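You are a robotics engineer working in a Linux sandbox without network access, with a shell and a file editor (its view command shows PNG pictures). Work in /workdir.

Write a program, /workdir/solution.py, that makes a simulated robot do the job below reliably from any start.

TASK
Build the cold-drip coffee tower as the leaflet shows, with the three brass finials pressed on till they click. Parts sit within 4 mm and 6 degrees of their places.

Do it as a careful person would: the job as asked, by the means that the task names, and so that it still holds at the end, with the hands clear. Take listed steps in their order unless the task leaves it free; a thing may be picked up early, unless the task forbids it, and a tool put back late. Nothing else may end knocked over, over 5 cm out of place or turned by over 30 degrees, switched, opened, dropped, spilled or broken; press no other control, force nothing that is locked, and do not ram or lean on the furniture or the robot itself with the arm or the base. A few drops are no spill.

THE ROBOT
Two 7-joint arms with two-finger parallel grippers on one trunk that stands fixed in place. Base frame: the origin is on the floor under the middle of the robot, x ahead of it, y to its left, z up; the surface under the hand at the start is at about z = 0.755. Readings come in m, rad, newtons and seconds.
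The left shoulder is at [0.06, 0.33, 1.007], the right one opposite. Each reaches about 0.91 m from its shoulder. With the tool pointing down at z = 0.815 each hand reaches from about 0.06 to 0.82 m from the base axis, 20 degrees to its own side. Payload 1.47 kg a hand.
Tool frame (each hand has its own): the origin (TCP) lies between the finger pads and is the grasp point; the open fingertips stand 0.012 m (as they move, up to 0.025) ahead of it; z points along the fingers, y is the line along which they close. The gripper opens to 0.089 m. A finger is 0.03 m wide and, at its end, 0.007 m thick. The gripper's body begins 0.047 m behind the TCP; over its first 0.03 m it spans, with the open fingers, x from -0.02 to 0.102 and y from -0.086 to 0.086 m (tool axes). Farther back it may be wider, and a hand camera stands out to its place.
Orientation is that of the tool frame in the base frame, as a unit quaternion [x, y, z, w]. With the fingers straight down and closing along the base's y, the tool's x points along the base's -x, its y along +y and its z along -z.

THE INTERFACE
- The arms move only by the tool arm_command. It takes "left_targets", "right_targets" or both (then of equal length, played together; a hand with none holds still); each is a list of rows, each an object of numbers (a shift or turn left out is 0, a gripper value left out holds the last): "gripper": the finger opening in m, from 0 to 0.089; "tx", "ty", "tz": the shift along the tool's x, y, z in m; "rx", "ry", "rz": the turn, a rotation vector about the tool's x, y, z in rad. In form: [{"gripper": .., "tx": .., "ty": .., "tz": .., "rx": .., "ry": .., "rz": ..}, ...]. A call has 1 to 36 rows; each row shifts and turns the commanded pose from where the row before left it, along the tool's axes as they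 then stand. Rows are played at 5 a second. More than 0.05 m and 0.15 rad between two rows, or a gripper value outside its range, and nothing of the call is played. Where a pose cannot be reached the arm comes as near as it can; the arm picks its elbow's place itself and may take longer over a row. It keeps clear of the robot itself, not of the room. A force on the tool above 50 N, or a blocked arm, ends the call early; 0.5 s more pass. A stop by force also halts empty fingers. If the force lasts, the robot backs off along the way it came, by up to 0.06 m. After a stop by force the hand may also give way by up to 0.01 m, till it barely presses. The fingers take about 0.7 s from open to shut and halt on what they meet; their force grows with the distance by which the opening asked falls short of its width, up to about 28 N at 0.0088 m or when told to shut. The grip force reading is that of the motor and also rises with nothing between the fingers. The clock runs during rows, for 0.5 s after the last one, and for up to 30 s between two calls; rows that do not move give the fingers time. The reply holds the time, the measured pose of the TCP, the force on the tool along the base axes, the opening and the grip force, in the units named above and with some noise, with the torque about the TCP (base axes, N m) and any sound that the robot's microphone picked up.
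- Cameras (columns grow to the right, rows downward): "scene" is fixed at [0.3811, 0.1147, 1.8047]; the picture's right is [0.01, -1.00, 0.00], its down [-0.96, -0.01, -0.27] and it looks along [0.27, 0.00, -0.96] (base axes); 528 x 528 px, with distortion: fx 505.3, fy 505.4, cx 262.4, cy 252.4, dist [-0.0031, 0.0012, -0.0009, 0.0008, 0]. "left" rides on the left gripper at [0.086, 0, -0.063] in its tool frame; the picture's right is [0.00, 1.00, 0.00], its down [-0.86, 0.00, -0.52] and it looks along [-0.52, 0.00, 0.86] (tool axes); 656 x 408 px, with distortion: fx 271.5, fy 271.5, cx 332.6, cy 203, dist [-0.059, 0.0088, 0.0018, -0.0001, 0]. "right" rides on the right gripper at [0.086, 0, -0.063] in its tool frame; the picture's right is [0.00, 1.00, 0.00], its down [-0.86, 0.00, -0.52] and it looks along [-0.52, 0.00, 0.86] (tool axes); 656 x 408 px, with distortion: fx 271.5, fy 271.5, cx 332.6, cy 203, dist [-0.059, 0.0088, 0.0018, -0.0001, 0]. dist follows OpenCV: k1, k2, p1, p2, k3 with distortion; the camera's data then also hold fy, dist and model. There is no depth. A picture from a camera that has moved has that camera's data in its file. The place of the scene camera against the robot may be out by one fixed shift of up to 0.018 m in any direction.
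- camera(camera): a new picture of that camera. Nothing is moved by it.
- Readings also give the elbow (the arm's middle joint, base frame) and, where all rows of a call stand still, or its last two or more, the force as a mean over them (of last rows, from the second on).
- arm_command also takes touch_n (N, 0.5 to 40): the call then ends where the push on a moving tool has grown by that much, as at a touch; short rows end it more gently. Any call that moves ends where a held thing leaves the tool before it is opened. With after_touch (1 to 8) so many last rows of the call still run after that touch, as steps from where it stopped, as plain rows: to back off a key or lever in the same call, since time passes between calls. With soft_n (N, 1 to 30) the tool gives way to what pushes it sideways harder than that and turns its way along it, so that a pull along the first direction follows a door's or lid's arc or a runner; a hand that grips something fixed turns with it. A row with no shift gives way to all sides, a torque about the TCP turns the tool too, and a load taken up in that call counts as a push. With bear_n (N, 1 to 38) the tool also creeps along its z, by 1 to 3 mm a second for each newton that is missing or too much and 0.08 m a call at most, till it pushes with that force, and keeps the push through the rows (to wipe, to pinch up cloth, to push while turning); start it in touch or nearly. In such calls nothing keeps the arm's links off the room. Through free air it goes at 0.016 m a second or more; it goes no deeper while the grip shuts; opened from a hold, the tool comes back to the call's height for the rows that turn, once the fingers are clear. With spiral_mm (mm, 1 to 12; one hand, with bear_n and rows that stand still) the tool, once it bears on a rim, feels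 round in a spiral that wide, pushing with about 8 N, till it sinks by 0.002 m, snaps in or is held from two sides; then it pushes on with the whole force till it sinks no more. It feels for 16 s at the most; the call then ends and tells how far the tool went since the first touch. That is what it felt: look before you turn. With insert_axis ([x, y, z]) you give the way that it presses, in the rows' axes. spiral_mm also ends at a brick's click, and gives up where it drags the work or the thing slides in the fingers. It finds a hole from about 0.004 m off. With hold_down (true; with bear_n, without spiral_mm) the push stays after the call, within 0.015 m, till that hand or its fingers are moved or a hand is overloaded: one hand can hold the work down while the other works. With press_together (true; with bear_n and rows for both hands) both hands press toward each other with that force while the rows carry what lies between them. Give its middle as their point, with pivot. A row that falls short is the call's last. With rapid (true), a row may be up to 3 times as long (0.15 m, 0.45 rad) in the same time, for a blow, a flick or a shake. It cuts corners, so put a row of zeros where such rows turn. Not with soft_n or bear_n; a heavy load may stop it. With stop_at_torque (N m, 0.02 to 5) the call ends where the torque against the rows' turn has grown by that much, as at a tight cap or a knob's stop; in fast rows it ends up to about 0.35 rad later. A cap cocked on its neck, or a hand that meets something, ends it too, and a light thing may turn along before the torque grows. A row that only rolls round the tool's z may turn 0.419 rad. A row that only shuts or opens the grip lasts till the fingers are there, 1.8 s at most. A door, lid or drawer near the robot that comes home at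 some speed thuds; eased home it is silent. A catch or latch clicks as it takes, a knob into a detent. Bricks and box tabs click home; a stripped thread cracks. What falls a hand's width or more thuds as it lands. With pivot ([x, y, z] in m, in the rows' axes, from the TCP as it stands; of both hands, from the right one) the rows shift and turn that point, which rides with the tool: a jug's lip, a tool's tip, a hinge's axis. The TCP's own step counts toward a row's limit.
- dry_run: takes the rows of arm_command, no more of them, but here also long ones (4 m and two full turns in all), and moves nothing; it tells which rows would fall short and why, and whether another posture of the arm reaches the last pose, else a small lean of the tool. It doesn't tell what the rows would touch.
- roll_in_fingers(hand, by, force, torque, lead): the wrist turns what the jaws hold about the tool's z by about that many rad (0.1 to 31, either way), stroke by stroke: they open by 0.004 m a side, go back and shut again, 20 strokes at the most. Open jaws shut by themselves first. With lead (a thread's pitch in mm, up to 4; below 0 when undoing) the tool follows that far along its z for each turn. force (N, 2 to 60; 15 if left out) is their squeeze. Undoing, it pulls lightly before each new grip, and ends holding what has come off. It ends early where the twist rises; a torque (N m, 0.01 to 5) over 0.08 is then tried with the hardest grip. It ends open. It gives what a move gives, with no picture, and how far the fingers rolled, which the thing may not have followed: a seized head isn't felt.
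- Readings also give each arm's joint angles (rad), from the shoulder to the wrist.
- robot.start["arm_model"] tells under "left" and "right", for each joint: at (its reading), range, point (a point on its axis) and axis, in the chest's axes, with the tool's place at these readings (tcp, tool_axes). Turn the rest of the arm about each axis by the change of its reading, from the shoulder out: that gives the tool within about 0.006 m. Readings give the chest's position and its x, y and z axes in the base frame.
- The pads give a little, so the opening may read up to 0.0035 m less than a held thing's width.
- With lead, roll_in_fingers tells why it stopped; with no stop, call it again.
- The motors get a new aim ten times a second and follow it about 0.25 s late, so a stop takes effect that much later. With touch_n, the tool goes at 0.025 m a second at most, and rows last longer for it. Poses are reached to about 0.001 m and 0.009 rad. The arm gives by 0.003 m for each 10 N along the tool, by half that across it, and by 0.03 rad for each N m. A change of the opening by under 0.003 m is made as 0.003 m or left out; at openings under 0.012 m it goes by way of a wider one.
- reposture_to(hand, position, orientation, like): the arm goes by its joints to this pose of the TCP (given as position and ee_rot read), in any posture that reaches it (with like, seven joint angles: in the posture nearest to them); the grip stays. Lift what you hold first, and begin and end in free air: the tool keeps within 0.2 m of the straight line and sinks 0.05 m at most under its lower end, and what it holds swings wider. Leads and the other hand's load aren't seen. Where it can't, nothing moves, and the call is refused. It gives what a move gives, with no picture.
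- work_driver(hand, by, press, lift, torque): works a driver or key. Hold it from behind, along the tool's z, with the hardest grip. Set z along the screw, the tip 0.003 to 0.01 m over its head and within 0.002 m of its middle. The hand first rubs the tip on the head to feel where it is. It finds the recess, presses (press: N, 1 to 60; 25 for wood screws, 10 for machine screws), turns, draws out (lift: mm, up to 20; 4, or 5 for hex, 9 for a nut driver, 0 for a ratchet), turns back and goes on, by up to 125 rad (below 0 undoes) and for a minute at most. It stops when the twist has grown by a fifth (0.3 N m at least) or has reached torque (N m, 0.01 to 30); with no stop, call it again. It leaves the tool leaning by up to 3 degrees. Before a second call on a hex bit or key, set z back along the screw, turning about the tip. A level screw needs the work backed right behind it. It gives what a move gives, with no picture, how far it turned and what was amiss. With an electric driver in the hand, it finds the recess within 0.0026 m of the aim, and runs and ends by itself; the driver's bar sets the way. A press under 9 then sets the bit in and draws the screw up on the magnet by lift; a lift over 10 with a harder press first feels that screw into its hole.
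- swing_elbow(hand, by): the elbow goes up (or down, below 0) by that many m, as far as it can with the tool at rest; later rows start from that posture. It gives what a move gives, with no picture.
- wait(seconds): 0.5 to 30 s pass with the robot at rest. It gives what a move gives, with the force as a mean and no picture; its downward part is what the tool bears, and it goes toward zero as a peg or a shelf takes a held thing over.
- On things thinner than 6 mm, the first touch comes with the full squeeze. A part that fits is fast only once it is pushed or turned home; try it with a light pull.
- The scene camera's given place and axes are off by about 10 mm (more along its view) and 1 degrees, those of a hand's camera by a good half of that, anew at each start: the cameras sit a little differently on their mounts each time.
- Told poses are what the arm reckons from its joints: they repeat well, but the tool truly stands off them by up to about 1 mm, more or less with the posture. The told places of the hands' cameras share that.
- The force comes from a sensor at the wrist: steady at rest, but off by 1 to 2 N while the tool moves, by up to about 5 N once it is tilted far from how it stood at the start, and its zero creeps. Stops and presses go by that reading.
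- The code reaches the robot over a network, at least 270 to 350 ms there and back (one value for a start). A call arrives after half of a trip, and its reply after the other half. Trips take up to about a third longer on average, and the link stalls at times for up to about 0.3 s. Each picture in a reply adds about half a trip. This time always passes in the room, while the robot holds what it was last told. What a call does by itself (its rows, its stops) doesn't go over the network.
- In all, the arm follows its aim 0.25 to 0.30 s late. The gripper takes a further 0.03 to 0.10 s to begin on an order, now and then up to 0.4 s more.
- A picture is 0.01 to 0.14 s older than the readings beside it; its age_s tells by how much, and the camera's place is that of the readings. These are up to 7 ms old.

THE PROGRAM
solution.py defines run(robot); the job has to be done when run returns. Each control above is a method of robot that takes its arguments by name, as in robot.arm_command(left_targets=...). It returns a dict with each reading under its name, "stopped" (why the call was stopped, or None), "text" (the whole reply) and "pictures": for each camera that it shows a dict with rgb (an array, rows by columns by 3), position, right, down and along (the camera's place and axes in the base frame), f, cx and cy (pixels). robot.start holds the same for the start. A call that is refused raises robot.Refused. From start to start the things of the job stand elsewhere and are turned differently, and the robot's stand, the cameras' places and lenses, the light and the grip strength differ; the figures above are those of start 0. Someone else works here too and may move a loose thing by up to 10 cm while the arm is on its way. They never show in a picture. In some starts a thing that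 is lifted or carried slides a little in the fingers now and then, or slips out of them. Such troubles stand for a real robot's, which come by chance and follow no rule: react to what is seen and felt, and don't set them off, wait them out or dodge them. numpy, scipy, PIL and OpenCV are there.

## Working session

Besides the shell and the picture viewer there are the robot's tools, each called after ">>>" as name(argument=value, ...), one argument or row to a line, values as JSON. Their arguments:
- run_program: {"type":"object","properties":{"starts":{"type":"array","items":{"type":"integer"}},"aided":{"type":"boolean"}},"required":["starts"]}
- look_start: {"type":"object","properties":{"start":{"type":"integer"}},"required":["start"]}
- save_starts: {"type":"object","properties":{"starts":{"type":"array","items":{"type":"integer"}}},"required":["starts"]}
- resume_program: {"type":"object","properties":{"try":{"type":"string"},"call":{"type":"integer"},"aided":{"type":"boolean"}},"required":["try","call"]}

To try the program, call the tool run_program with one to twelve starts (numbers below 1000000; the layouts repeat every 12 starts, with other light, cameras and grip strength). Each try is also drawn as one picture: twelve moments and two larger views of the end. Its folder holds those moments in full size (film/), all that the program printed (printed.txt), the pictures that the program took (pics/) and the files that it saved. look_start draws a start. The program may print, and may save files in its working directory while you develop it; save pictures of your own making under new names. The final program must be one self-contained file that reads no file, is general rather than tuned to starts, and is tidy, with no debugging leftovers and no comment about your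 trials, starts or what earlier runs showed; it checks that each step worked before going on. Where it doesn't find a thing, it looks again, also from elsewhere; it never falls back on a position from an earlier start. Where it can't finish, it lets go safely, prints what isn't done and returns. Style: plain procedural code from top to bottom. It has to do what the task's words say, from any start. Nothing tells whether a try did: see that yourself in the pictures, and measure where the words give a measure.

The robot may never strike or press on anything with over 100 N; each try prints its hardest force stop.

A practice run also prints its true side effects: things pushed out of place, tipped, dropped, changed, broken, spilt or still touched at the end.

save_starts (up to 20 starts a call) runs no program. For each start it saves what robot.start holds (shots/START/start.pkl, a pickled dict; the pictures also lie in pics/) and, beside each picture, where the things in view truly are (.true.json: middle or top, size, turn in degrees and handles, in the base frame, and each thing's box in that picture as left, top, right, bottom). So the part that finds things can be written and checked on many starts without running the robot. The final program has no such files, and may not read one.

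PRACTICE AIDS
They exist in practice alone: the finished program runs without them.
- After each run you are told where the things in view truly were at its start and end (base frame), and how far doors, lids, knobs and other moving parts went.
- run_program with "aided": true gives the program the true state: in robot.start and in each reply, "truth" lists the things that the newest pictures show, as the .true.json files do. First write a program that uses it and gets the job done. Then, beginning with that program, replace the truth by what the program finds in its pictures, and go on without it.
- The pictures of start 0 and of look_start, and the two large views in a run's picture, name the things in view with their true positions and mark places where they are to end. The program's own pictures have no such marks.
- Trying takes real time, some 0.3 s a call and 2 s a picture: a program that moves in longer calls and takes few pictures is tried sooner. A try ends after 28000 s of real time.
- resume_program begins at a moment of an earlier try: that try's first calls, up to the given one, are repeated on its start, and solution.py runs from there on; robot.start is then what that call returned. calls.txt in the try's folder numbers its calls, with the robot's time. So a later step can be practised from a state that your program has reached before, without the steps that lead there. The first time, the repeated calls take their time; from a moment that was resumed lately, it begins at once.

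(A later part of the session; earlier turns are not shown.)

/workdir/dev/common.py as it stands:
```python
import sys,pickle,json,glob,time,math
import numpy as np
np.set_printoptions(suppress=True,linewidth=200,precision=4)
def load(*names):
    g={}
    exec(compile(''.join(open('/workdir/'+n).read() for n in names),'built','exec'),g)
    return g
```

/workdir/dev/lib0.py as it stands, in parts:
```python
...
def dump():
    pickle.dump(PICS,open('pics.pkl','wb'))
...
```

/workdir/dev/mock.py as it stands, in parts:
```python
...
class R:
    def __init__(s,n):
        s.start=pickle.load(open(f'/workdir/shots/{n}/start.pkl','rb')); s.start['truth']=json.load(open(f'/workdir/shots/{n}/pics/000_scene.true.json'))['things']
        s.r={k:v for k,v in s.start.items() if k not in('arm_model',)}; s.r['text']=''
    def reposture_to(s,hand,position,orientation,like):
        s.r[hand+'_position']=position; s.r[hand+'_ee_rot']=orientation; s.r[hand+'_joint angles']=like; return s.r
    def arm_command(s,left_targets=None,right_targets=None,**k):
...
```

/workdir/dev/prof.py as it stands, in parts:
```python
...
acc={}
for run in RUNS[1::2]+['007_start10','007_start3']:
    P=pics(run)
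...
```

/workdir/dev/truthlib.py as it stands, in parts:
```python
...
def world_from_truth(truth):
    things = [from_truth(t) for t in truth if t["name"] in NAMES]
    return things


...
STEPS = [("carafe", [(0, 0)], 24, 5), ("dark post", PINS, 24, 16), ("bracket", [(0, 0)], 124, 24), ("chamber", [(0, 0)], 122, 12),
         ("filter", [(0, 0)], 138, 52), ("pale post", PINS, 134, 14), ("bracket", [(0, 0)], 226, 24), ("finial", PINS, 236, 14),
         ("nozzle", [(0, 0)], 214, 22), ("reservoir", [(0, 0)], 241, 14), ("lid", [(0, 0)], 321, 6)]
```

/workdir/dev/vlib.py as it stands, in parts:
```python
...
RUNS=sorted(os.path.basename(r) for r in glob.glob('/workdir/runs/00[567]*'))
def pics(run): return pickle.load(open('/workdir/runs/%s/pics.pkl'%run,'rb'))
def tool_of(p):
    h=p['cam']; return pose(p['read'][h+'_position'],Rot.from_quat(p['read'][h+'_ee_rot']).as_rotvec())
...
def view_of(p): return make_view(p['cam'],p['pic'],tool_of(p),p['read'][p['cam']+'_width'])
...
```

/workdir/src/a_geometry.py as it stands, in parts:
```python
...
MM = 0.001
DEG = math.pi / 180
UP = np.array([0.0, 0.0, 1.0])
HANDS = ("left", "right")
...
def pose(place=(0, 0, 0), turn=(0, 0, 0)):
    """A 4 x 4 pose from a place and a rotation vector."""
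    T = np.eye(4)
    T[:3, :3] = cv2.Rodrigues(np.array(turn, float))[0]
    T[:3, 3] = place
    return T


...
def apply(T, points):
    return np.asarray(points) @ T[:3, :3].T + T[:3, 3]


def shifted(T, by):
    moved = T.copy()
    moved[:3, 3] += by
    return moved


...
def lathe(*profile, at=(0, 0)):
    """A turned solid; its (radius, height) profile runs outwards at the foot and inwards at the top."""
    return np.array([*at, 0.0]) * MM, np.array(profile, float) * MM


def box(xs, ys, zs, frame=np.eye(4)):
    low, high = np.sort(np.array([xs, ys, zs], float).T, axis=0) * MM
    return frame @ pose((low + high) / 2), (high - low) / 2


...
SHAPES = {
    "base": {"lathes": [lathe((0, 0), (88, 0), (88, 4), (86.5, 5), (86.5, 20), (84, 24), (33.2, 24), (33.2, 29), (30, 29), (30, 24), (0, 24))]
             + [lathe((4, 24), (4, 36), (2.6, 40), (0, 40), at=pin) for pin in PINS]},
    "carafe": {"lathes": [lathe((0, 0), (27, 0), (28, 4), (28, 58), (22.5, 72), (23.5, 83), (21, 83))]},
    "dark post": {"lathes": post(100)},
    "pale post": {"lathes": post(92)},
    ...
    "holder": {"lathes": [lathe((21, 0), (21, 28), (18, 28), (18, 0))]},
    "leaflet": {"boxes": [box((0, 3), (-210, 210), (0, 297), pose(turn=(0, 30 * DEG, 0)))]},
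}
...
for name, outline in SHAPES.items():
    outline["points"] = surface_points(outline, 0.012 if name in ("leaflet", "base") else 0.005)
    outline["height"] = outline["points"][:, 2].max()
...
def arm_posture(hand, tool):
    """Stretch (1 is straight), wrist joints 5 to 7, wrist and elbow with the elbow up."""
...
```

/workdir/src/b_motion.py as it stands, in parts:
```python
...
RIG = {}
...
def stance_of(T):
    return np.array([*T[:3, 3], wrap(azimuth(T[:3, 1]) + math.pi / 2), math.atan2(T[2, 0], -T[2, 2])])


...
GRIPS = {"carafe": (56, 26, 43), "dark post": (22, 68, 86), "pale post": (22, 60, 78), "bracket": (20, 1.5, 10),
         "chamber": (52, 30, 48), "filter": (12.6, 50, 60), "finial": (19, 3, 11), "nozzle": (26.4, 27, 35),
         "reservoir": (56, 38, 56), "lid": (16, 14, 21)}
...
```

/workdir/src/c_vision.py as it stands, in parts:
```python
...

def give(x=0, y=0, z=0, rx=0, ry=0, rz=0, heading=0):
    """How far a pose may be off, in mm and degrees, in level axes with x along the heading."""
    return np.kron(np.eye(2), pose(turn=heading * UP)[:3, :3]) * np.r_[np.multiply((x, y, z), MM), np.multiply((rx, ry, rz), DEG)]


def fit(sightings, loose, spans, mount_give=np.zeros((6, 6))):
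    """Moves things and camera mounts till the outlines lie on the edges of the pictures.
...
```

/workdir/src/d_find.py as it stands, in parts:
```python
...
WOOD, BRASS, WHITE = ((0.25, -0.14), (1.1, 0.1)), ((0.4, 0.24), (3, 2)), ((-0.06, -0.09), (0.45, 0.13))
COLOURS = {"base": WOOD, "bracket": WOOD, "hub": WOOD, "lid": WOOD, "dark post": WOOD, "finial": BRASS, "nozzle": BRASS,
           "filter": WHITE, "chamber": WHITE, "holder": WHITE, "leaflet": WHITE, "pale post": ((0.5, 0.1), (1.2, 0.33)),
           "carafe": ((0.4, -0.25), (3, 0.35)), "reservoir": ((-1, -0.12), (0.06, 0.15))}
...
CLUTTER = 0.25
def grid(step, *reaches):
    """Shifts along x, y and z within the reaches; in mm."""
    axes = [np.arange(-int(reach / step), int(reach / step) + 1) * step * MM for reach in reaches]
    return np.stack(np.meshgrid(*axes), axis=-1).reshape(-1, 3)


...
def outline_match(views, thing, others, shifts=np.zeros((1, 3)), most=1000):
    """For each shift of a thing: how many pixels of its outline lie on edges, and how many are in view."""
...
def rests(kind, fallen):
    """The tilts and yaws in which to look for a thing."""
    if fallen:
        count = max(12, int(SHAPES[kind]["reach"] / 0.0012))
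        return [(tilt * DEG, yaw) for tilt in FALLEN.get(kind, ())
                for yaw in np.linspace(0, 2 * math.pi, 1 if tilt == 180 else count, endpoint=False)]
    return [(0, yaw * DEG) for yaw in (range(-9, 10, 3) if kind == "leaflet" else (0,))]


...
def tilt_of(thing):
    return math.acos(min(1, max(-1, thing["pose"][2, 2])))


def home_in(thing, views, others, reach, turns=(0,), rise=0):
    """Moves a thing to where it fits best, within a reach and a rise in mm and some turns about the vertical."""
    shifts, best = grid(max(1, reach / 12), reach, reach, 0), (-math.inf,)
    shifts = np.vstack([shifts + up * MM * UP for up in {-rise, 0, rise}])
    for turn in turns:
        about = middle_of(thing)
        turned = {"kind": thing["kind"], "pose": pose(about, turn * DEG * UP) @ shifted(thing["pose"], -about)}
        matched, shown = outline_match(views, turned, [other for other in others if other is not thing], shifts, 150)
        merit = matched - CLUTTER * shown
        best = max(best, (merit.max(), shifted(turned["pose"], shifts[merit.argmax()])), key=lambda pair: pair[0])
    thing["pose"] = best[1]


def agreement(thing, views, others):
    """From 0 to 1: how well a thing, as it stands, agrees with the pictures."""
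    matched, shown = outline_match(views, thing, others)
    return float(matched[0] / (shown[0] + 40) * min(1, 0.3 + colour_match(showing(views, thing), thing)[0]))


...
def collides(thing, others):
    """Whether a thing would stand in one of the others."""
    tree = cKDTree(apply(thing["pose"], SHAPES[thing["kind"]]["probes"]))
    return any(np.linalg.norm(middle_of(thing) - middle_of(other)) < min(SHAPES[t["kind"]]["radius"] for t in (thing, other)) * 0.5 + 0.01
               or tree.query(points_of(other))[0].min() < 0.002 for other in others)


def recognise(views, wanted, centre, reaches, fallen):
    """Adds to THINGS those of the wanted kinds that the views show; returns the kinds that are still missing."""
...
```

View /workdir/v/a.png

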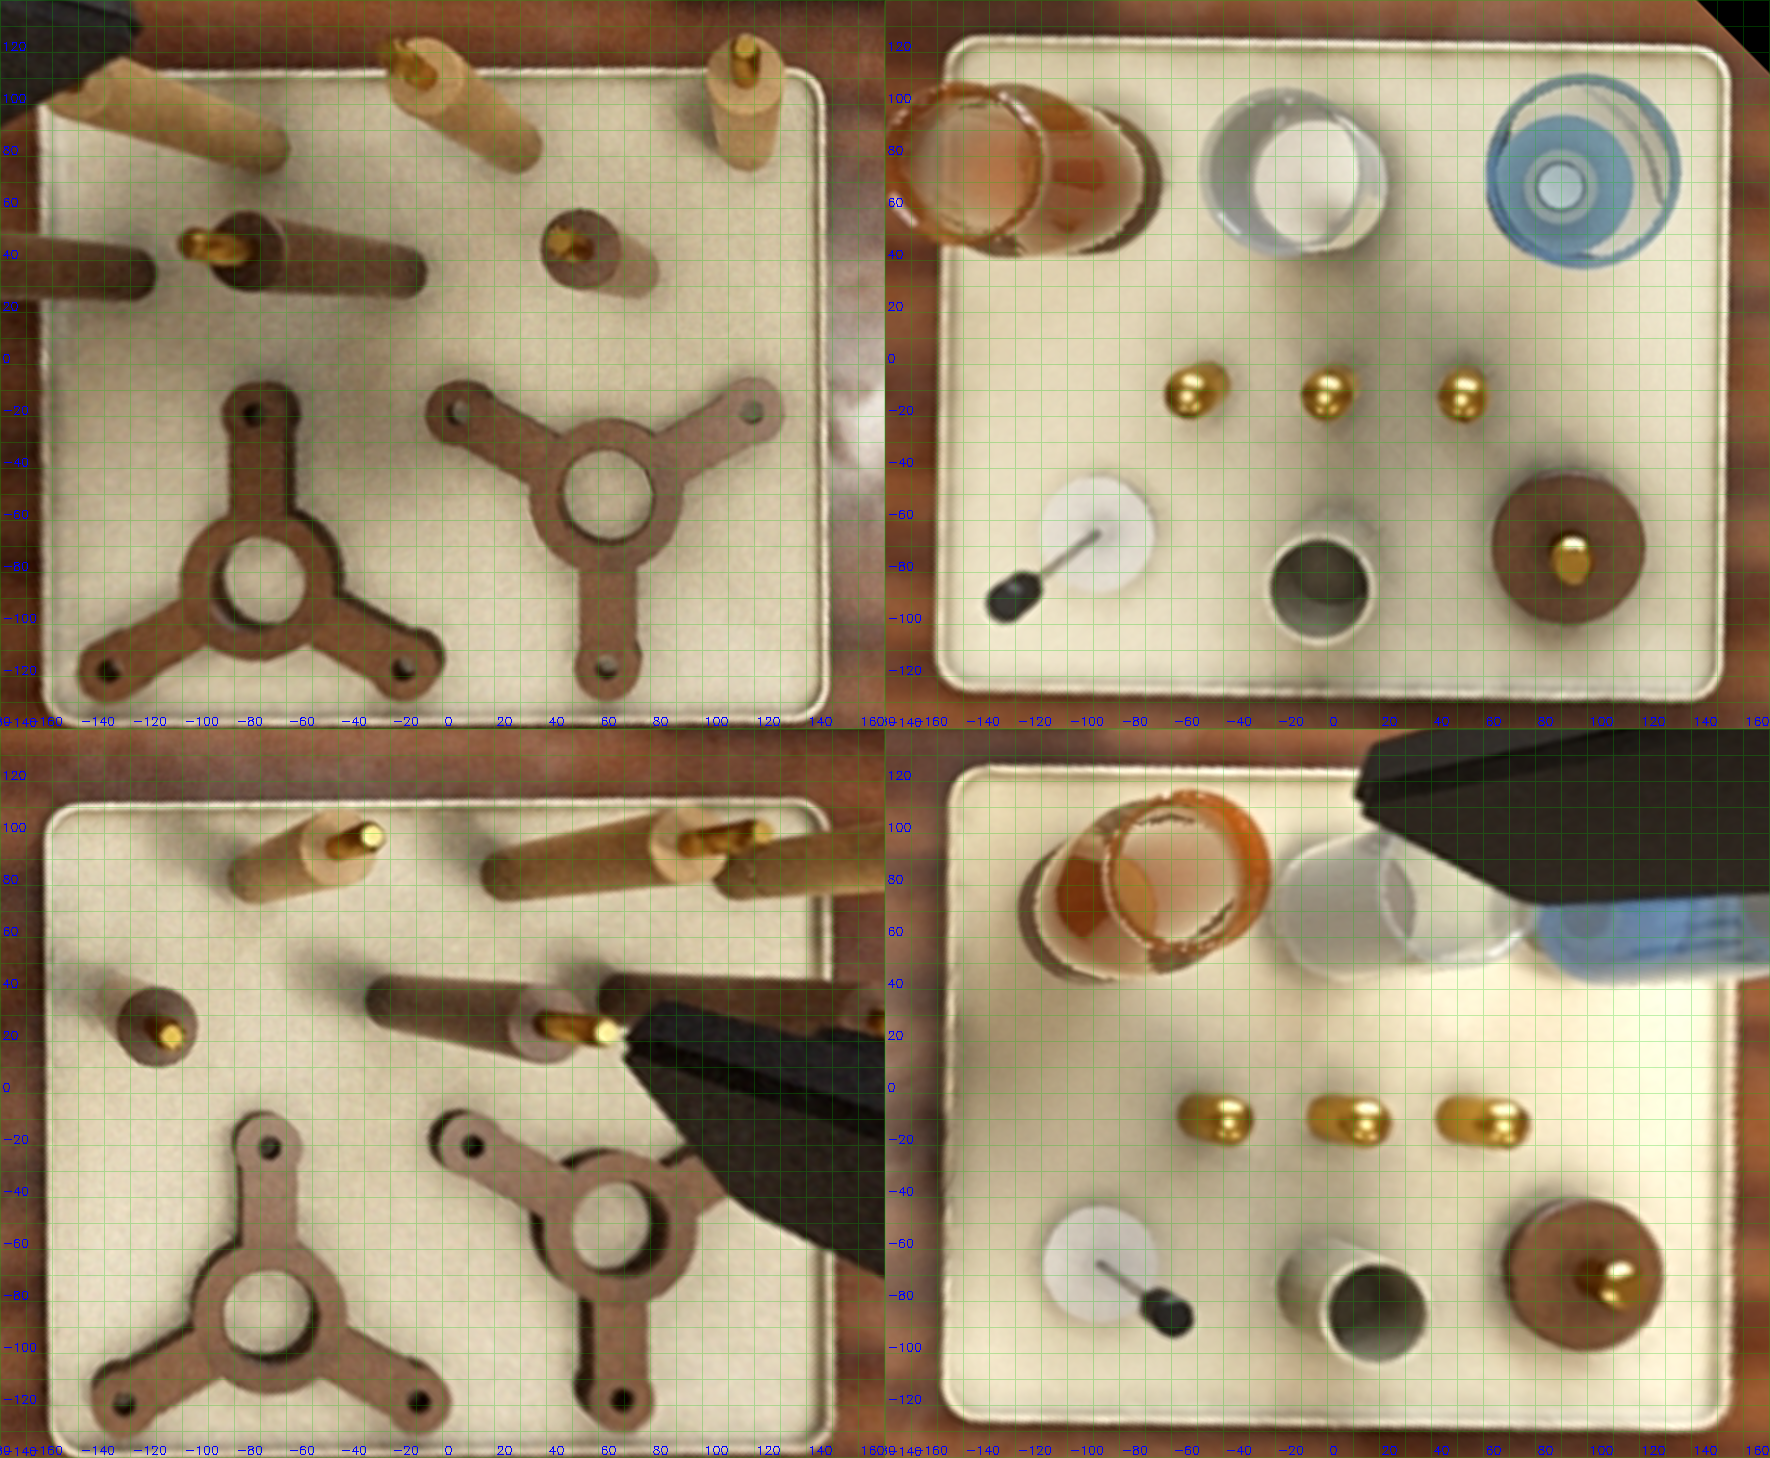

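```bash
cd /workdir && cat > dev/v8.py <<'E'
from vlib import *
for run in RUNS[1:]:
    P=pics(run); s=''
    for p in P:
        if p['tag'].split()[-1] in('above','hover'):
            h=p['cam']; e=arm_posture(h,tool_of(p))[5]; d=np.array(p['read'][h+'_elbow'])-e
            s+=' %s%d'%(h[0] if 'above' in p['tag'] else '/',np.linalg.norm(d)*100)
    print(run,s.replace(' /','/'))
P=pics('007_start10')
for p in P:
    if p['tag'] in('11 above','11 hover','12 above','12 down','13 above','13 down'):
        h=p['cam']; print(p['tag'],p['read'][h+'_elbow'],arm_posture(h,tool_of(p))[5],p['read'][h+'_joint angles'])
s=pickle.load(open('shots/0/start.pkl','rb')); print(s['arm_model']['left'])
E
python dev/v8.py
```

```text
006_start0  r5 r6/11 l1/1 l0/1 l1/1 l0/0 r5/8 r3/7 l2/5 l3/4 l3/5 l0/3 l1/2 l1/0 r9/12 r8/10 r7/10 r8/11
006_start1  r4/8 l7/9 l11/13 l15/9 r12/6 r14/8 r17/13 l13/4 l10/7 l7/7 l15/9 r0/1 r2/1 r4/0 r4/1 r7/1 r3/1
006_start4  r2/1 l1/2 l0/2 l0/3 l2/1 r1/5 r0/4 l4/7 l6/4 l5/8 l12/1 r2/2 r4/2 r5/2 r5/3 r9/3 r0/2
006_start5  r2/1 l4/9 l7/10 l6/10 r5/11 r13/7 r1/4 l4/2 l1/1 l0/3 l0/0 r0/0 r1/0 r1/0 r6/0 r4/0 r0/0
007_start10  r5/9 l0/0 l1/1 l1/1 l1/3 r5/9 r5/7 l5/8 l8/7 l8/10 l25/15 l14 l4/0 l0/0 r9/12
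007_start11  r3 r3/2 l2/4 l1/2 l0/4 l0/0 r2/6 r1/5 l2/3 l1/0 l1/2 l1/0 r0/1 l9/2 r6/9 r19/9 r5/8 r9/9
007_start14  r2/1 l1/3 l0/2 l0/3 l2/1 r0/3 r0/0 l1/0 l0/0 l1/2 l0/0 r0/0 r1/0 r2/0 r1/0 r2/0 r0/1
007_start15  r4/9 l4/8 l7/10 l6/11 r15/6 r14/8 r2 r6/4 l1/0 l0/0 l0/0 l0/2 l0/0 r0/0 r0/1 r0/0
007_start16  r3/2 l1/2 l0/2 l0/3 l3/2 r1/5 r0/4 l5/7 l7/5 l6/9 l15/1 r1/2 r3/2 r4/2 r5/3 r8/3 r0/2
007_start22  r5/9 l1/0 l0/1 l1/1 l0/3 r5/10 r5/7 l5/8 l7/7 l8/9 l24/14 l12/8 l7/0 r10/12
007_start25  r4/5
007_start3  r5/9 l4/8 l7/10 l7/11 r15/7 r14/8 r2/16 l1/0 l0/0 l1/1 l0/0 r0 r1/0 r1/0 r1/0 r1 r1 r1
007_start6  r3/0 l2/3 l1/4 l1/4 l4/3 r0/4 r0/2 l4/6 l5/4 l5/7 l9 l5/4 r5/7 l6/1 r6/8 r10/6 r18/8 r18/6
007_start7  r2/2 l3/4 l2/4 l1/5 r7/16 r8/11 r1/22 l5/7 l7/5 l6/8 l0/2 r0/0 r0/1 r0/0 r3/1 r0/2 r0/2
007_start8  r3/3 l2/4 l1/2 l0/3 l4/0 r2/5 r1/3 l3/4 l3/0 l2/2 l2/0 r1/1 l9/4 r2/2 r3/6 r5/4 r0/5
007_start9  r3/2 l1/2 l0/1 l0/3 l1 l0/0 r2/6 r1/5 l2/2 l1/0 l0/2 l2/0 r1/2 l7/1 r6/8 r17/7 r19/8 r17/7
11 above [0.0699, 0.596, 1.1399] [0.1822 0.4094 1.2666] [-1.73, 1.072, 1.422, 1.943, -0.761, 1.035, -1.059]
11 hover [0.2129, 0.45, 1.232] [0.1679 0.3119 1.2839] [-0.937, 0.674, 1.464, 1.663, -0.496, 1.047, -0.447]
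12 above [0.3361, 0.3029, 1.1159] [0.2642 0.197  1.1781] [-0.068, 1.105, 1.066, 1.292, -0.785, 0.883, -0.417]
12 down [0.337, 0.2988, 1.11] [0.2675 0.1931 1.1709] [-0.049, 1.119, 1.03, 1.286, -0.803, 0.808, -0.422]
12 above [0.2871, 0.232, 1.1731] [0.2648 0.197  1.1774] [0.337, 0.812, 0.344, 1.333, 0.07, 0.73, -0.846]
12 down [0.3021, 0.2249, 1.1449] [0.2769 0.1856 1.151 ] [0.346, 0.92, 0.339, 1.353, 0.061, 0.606, -0.871]
13 above [0.2432, 0.1578, 1.167] [0.2433 0.1585 1.1671] [0.752, 0.826, -0.002, 1.3, -0.483, 0.62, 0.915]
13 down [0.2529, 0.145, 1.1369] [0.2574 0.1491 1.1372] [0.771, 0.941, -0.044, 1.302, -0.511, 0.506, 0.977]
{'at': [1.37375, -0.51208, -0.81472, 2.13698, -0.37141, 1.38684, -2.44206], 'range': [[-3.05433, 3.05433], [-2.02458, 2.05949], [-3.05433, 3.05433], [-0.05236, 3.15905], [-3.05433, 3.05433], [-1.65806, 3.10669], [-3.05433, 3.05433]], 'point': [[0.06, 0.33, 0.0], [0.06, 0.33, 0.0], [0.0319, 0.4708, 0.2554], [0.0755, 0.4475, 0.2731], [0.3614, 0.2438, 0.2811], [0.3614, 0.2438, 0.2811], [0.4196, 0.195, 0.184]], 'axis': [[0.0, 0.0, -1.0], [0.9807, 0.1957, 0.0], [0.0959, -0.4806, -0.8717], [0.5487, 0.7562, -0.3565], [-0.7524, 0.6326, 0.1838], [0.6436, 0.7654, 0.0003], [0.0005, -0.0008, 1.0]], 'slides': [False, False, False, False, False, False, False], 'tcp': [0.4195, 0.1951, 0.0342], 'tool_axes': [[-1.0, -0.0004, 0.0005], [-0.0004, 1.0, 0.0008], [-0.0005, 0.0008, -1.0]]}
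```

```bash
cd /workdir && python - <<'E'
s=open('/workdir/src/a_geometry.py').read()
s=s.replace('''    "leaflet": {''','''    "peg": {"lathes": [lathe((4, 0), (4, 14), (0, 14))]},
    "collar": {"lathes": [lathe((13, 0), (13, 14), (9, 14), (9, 0))]},
    "tray": {"boxes": [box((122 * side, 125 * side), (-140, 140), (0, 10)) for side in (-1, 1)]
             + [box((-115, 115), (147 * side, 150 * side), (0, 10)) for side in (-1, 1)]},
    "leaflet": {''')
s=s.replace('0.012 if name in ("leaflet", "base")','0.012 if name in ("leaflet", "base", "tray")')
open('/workdir/src/a_geometry.py','w').write(s)
s=open('/workdir/src/d_find.py').read()
s=s.replace('"leaflet": WHITE,','"leaflet": WHITE, "tray": WHITE,')
s=s.replace('(range(-9, 10, 3) if kind == "leaflet" else (0,))','(range(-9, 10, 3) if kind in ("leaflet", "tray") else (0,))')
s=s.replace('''for other in others)


def recognise''','''for other in others
               if "tray" not in (thing["kind"], other["kind"]) or thing["kind"] == other["kind"])


def recognise''')
open('/workdir/src/d_find.py','w').write(s)
s=open('/workdir/src/c_vision.py').read()
s=s.replace('''def give(x=0, y=0, z=0, rx=0, ry=0, rz=0, heading=0):
    """How far a pose may be off, in mm and degrees, in level axes with x along the heading."""
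    return np.kron(np.eye(2), pose(turn=heading * UP)[:3, :3]) * np.r_[np.multiply((x, y, z), MM), np.multiply((rx, ry, rz), DEG)]
''','''def give(shifts, turns=(0, 0, 0), heading=0, pivot=(0, 0, 0)):
    """How far a pose may be off: in mm, and in degrees about a pivot, in level axes with x along the heading."""
    axes = pose(turn=heading * UP)[:3, :3]
    turning = axes * np.multiply(turns, DEG)
    return np.block([[axes * np.multiply(shifts, MM), np.cross(pivot, turning.T).T], [np.zeros((3, 3)), turning]])
''')
open('/workdir/src/c_vision.py','w').write(s)
import re,glob
for f in ['/workdir/src/d_find.py']+glob.glob('/workdir/dev/*.py'):
    s=open(f).read()
    def rep(m):
        a=[x.strip() for x in m.group(1).split(',')]
        a+=['0']*(6-len(a))
        return 'give((%s), (%s))'%(', '.join(a[:3]),', '.join(a[3:]))
    t=re.sub(r'give\(([^()]+)\)',rep,s)
    if t!=s: open(f,'w').write(t)
E
cat > dev/v9.py <<'E'
from vlib import *
import collections
res=collections.defaultdict(list)
KINDS=[k for k,pl,_,_ in STEPS for _ in pl]; ATS=[(at,z) for k,pl,z,_ in STEPS for at in pl]
for run in RUNS[1+int(sys.argv[1])::2]:
    T0,M=pickle.load(open('/tmp/sv_%s.pkl'%run,'rb'))
    for h in HANDS: RIG[h]={'mount':M[h]}
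    P=pics(run); grip=None
    for p in P:
        tg=p['tag'].split()
        if len(tg)<2 or p['cam']=='scene' or tg[1] not in('above','down','hover','touch','after'): continue
        kind=KINDS[int(tg[0])-1]; v=view_of(p); TH=p['things']; T=tool_of(p)
        if tg[1]=='after':
            part=[t for t in TH if t['kind']==kind and t.get('done')]; b=[t for t in TH if t['kind']=='base'][0]; at,z=ATS[int(tg[0])-1]
            part=min(part,key=lambda t:np.linalg.norm(t['pose'][:3,3]-apply(b['pose'],np.array([*at,z])*MM)))
        elif tg[1] in('hover','touch'):
            part=[t for t in TH if 'grip' in t and not t.get('done')][-1]; part['pose']=T@part['grip']
            if p['read'][p['cam']+'_width']<GRIPS[kind][0]*MM-.004: continue
        else:
            part=min([t for t in TH if t['kind']==kind and not t.get('done')],key=lambda t:np.linalg.norm(t['pose'][:2,3]-T[:2,3]))
        if part.get('tilt',0)>10: continue
        p0=part['pose'].copy()
        W=[t for t in world_from_truth(p['truth']) if t['kind']==kind]
        w=min(W,key=lambda w:np.linalg.norm(w['pose'][:3,3]-p0[:3,3])) if W else None
        hd=stance_of(T)[3]
        if tg[1] in('above','down'):
            part['pose']=shifted(p0,np.r_[np.random.randn(2)*.0012,0])
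            home_in(part,[v],TH,6 if tg[1]=='above' else 3)
            fit([(v,part,TH)],[(part,give((3,3,.3),(0,0,3)))],(3,3,2,2))
        elif tg[1]=='after':
            fit([(v,part,TH)],[(part,give((2,2,2),(1,1,1)))],(5,4,3,2,2))
        else:
            sh=grid(.5,3,0,14)@pose(turn=hd*UP)[:3,:3].T-.012*UP
            m,s=outline_match([v],part,TH,sh); merit=(m-CLUTTER*s)/s.max()-2*np.linalg.norm(sh*(3,3,1),axis=1)
            part['pose']=shifted(p0,sh[merit.argmax()])
            fit([(v,part,TH)],[(part,give((1.5,.5,4),(.3,2,.3),hd,T[:3,3]-part['pose'][:3,3]))],(5,4,3,3,2,2))
        a=agreement(part,[v],TH)
        ref=w['pose'] if w is not None and np.linalg.norm(w['pose'][:3,3]-p0[:3,3])<.03 else None
        mid=lambda X:apply(X,SHAPES[kind]['middle'])
        d=(mid(part['pose'])-mid(ref if ref is not None else p0))*1000@pose(turn=hd*UP)[:3,:3]
        mv=np.linalg.norm(ref[:3,3]-p0[:3,3])*1000 if ref is not None else -1
        if ref is None and w is not None and kind!='finial': print('moved',run,p['tag'],'%.2f'%a); continue
        res[kind,tg[1]].append((a,*d,tilt_of(part)/DEG-(w['tilt'] if ref is not None else 0),mv,run[4:],tg[0]))
pickle.dump(dict(res),open('/tmp/v9_%s.pkl'%sys.argv[1],'wb'))
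E
cat > dev/v9r.py <<'E'
import pickle,numpy as np
np.set_printoptions(suppress=True,linewidth=200,precision=1)
A,B=[pickle.load(open('/tmp/v9_%d.pkl'%k,'rb')) for k in (0,1)]
for k in A:
    r=A[k]+B.get(k,[]); a=np.array([x[:6] for x in r]); bad=[x for x in r if x[0]<.3 or np.hypot(x[1],x[2])>2.5 or abs(x[3])>4 or x[4]>3]
    print('%-9s %-5s'%k,'a %.2f/%.2f'%(a[:,0].min(),np.median(a[:,0])),'mean',a[:,1:5].mean(0),'sd',a[:,1:5].std(0),'bad',len(bad),' '.join('%s#%s:%.2f%s'%(x[6][5:],x[7],x[0],np.round(x[1:6]).astype(int)) for x in bad[:3]))
E
export OMP_NUM_THREADS=1 OPENBLAS_NUM_THREADS=1; python dev/v9.py 0 & python dev/v9.py 1; wait; python dev/v9r.py
```

```text
moved 006_start0 1 above 0.05
moved 007_start6 11 down 0.01
moved 007_start11 1 above 0.03
moved 007_start15 7 down 0.01
carafe    above a 0.53/0.66 mean [ 0.4 -0.  -0.   0. ] sd [0.4 0.5 0.1 0. ] bad 0 
carafe    down  a 0.52/0.62 mean [ 0.4 -0.1 -0.2  0. ] sd [0.7 0.5 0.1 0. ] bad 0 
carafe    hover a 0.51/0.71 mean [ 0.  -0.  -0.2  0.5] sd [0.4 0.6 0.8 0.3] bad 0 
carafe    touch a 0.51/0.73 mean [ 0.2  0.1 -0.2  0.6] sd [0.5 0.6 0.9 0.3] bad 0 
carafe    after a 0.48/0.60 mean [0.1 0.1 0.7 0.6] sd [0.5 0.5 0.6 0.3] bad 0 
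dark post above a 0.55/0.69 mean [-0.5 -0.2 -0.   0. ] sd [0.4 0.5 0.  0. ] bad 0 
dark post down  a 0.59/0.74 mean [-0.8 -0.3 -0.1  0. ] sd [0.4 0.5 0.1 0. ] bad 0 
dark post hover a 0.44/0.61 mean [-0.8 -0.1 -0.3  0.1] sd [0.7 0.7 1.  0.5] bad 0 
dark post touch a 0.50/0.61 mean [-0.7 -0.2 -0.3  0.2] sd [0.5 0.6 0.7 0.6] bad 0 
dark post after a 0.45/0.61 mean [-0.3 -0.1  0.3  0.3] sd [0.6 0.6 0.5 0.1] bad 0 
bracket   above a 0.51/0.59 mean [-0.1 -0.  -0.1  0. ] sd [0.8 0.7 0.  0. ] bad 0 
bracket   down  a 0.46/0.55 mean [-0.3 -0.1 -0.2  0. ] sd [0.7 0.5 0.1 0. ] bad 0 
bracket   hover a 0.52/0.59 mean [-0.4 -0.2 -1.3  0.2] sd [0.4 0.6 0.6 0.2] bad 0 
bracket   touch a 0.50/0.57 mean [-0.3 -0.4 -1.4  0.2] sd [0.5 0.7 0.5 0.1] bad 0 
bracket   after a 0.51/0.60 mean [-0.2 -0.1 -1.6  0.3] sd [0.5 0.6 0.4 0.2] bad 0 
chamber   above a 0.49/0.64 mean [-0.  -0.  -0.1  0. ] sd [0.5 0.5 0.  0. ] bad 0 
chamber   down  a 0.53/0.59 mean [-0.2 -0.1 -0.1  0. ] sd [0.5 0.5 0.1 0. ] bad 0 
chamber   hover a 0.30/0.67 mean [-0.2 -0.1  0.1  0. ] sd [0.5 0.6 0.7 0.5] bad 0 
chamber   touch a 0.30/0.69 mean [-0.3 -0.1  0.1  0.1] sd [0.5 0.6 0.5 0.5] bad 0 
chamber   after a 0.44/0.73 mean [-0.2 -0.1  0.   0.2] sd [0.5 0.5 0.6 0.2] bad 0 
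filter    above a 0.66/0.74 mean [-0.2 -0.   0.   0. ] sd [0.3 0.3 0.  0. ] bad 0 
filter    down  a 0.69/0.78 mean [-0.2  0.   0.   0. ] sd [0.2 0.4 0.1 0. ] bad 0 
filter    hover a 0.38/0.59 mean [-0.4  0.  -2.5  0.1] sd [0.5 0.6 2.9 0.7] bad 4 10#7:0.62[-1  0 -7  1  0] 6#7:0.60[-1  0 -8  1  1] 1#7:0.56[-1  0 -4  0  1]
filter    touch a 0.45/0.54 mean [-1.2 -0.1 -4.   0.5] sd [0.6 0.6 2.2 0.4] bad 6 10#7:0.60[-2  0 -8  1  0] 6#7:0.59[-2  0 -7  1  1] 1#7:0.52[-1  0 -5  1  0]
filter    after a 0.43/0.64 mean [ 0.1 -0.3  1.   0.8] sd [0.6 0.5 0.7 0.4] bad 0 
pale post above a 0.29/0.63 mean [-0.4 -0.  -0.   0. ] sd [0.5 0.6 0.  0. ] bad 1 0#8:0.29[0 0 0 0 0]
pale post down  a 0.33/0.67 mean [-0.6 -0.1 -0.1  0. ] sd [0.5 0.6 0.1 0. ] bad 0 
pale post hover a 0.21/0.59 mean [-0.5 -0.  -0.2  0.1] sd [0.5 0.6 1.  0.5] bad 2 1#8:0.21[-1  0 -2  0  1] 15#8:0.28[ 0  0 -1 -1  1]
pale post touch a 0.29/0.59 mean [-0.7 -0.1 -0.5  0.2] sd [0.6 0.6 1.2 0.5] bad 3 1#8:0.29[-2  1 -2  0  2] 1#10:0.47[-1  1 -5  2  1] 5#9:0.42[-3  0 -4  1  1]
pale post after a 0.41/0.66 mean [-0.2 -0.   0.7  0.2] sd [0.4 0.7 0.6 0.1] bad 0 
finial    above a 0.04/0.50 mean [-0.6 -0.   0.   0. ] sd [1.8 1.  0.  0. ] bad 4 3#13:0.60[-1 -5  0  0 -1] 3#13:0.04[ 2  0  0  0 -1] 3#13:0.13[-10   1   0   0  -1]
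finial    down  a 0.01/0.58 mean [-0.5 -0.2  0.   0. ] sd [0.7 1.1 0.1 0. ] bad 5 3#12:0.01[ 0 -4  0  0 -1] 3#13:0.64[-1 -5  0  0 -1] 3#13:0.05[-1  0  0  0 -1]
finial    hover a 0.45/0.57 mean [0.1 0.  2.  0.8] sd [0.6 0.5 0.9 0.6] bad 0 
finial    touch a 0.43/0.59 mean [0.2 0.  2.  0.9] sd [0.6 0.4 1.  0.6] bad 1 8#12:0.50[1 1 4 1 1]
finial    after a 0.38/0.52 mean [ 0.2 -0.1  0.6  0.4] sd [0.6 0.5 1.  0.2] bad 0 
nozzle    above a 0.58/0.71 mean [-0.2  0.1  0.   0. ] sd [0.4 0.7 0.  0. ] bad 0 
nozzle    down  a 0.52/0.64 mean [-0.2  0.2  0.1  0. ] sd [0.5 0.8 0.  0. ] bad 0 
nozzle    hover a 0.49/0.59 mean [ 0.5 -0.   2.3 -0.6] sd [0.5 0.3 0.8 0.9] bad 0 
nozzle    touch a 0.47/0.56 mean [ 0.3 -0.1  2.   0.2] sd [0.5 0.5 0.6 0.8] bad 0 
nozzle    after a 0.50/0.62 mean [ 0.1 -0.1  0.5  0.3] sd [0.8 0.6 1.8 0.2] bad 0 
reservoir above a 0.68/0.74 mean [-0.2  0.1 -0.1  0. ] sd [0.3 0.5 0.1 0. ] bad 0 
reservoir down  a 0.63/0.68 mean [-0.4  0.1 -0.1  0. ] sd [0.4 0.5 0.1 0. ] bad 0 
reservoir hover a 0.44/0.61 mean [-0.3 -0.1  0.1  0.1] sd [0.4 0.8 1.3 0.3] bad 0 
reservoir touch a 0.41/0.57 mean [-0.3  0.1 -0.1  0. ] sd [0.4 0.9 1.6 0.3] bad 1 1#16:0.41[-1 -1 -4  0  2]
reservoir after a 0.46/0.60 mean [-0.3  0.1 -0.4  0.2] sd [0.3 0.7 0.5 0.3] bad 0 
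lid       above a 0.71/0.78 mean [-0.2  0.   0.1  0. ] sd [0.4 0.4 0.  0. ] bad 0 
lid       down  a 0.57/0.69 mean [-0.5  0.1 -0.1  0. ] sd [0.4 0.5 0.1 0. ] bad 0 
lid       hover a 0.28/0.47 mean [-0.4 -0.1 -0.6  1.1] sd [0.4 0.8 1.2 0.4] bad 1 0#17:0.28[ 0  1 -3  1  2]
lid       touch a 0.29/0.45 mean [-0.7 -0.  -1.3  1. ] sd [0.3 0.8 1.2 0.3] bad 1 0#17:0.29[-1  1 -4  1  2]
lid       after a 0.40/0.53 mean [-0.3  0.2 -0.4  0.3] sd [0.7 0.7 1.3 0.2] bad 0 
```

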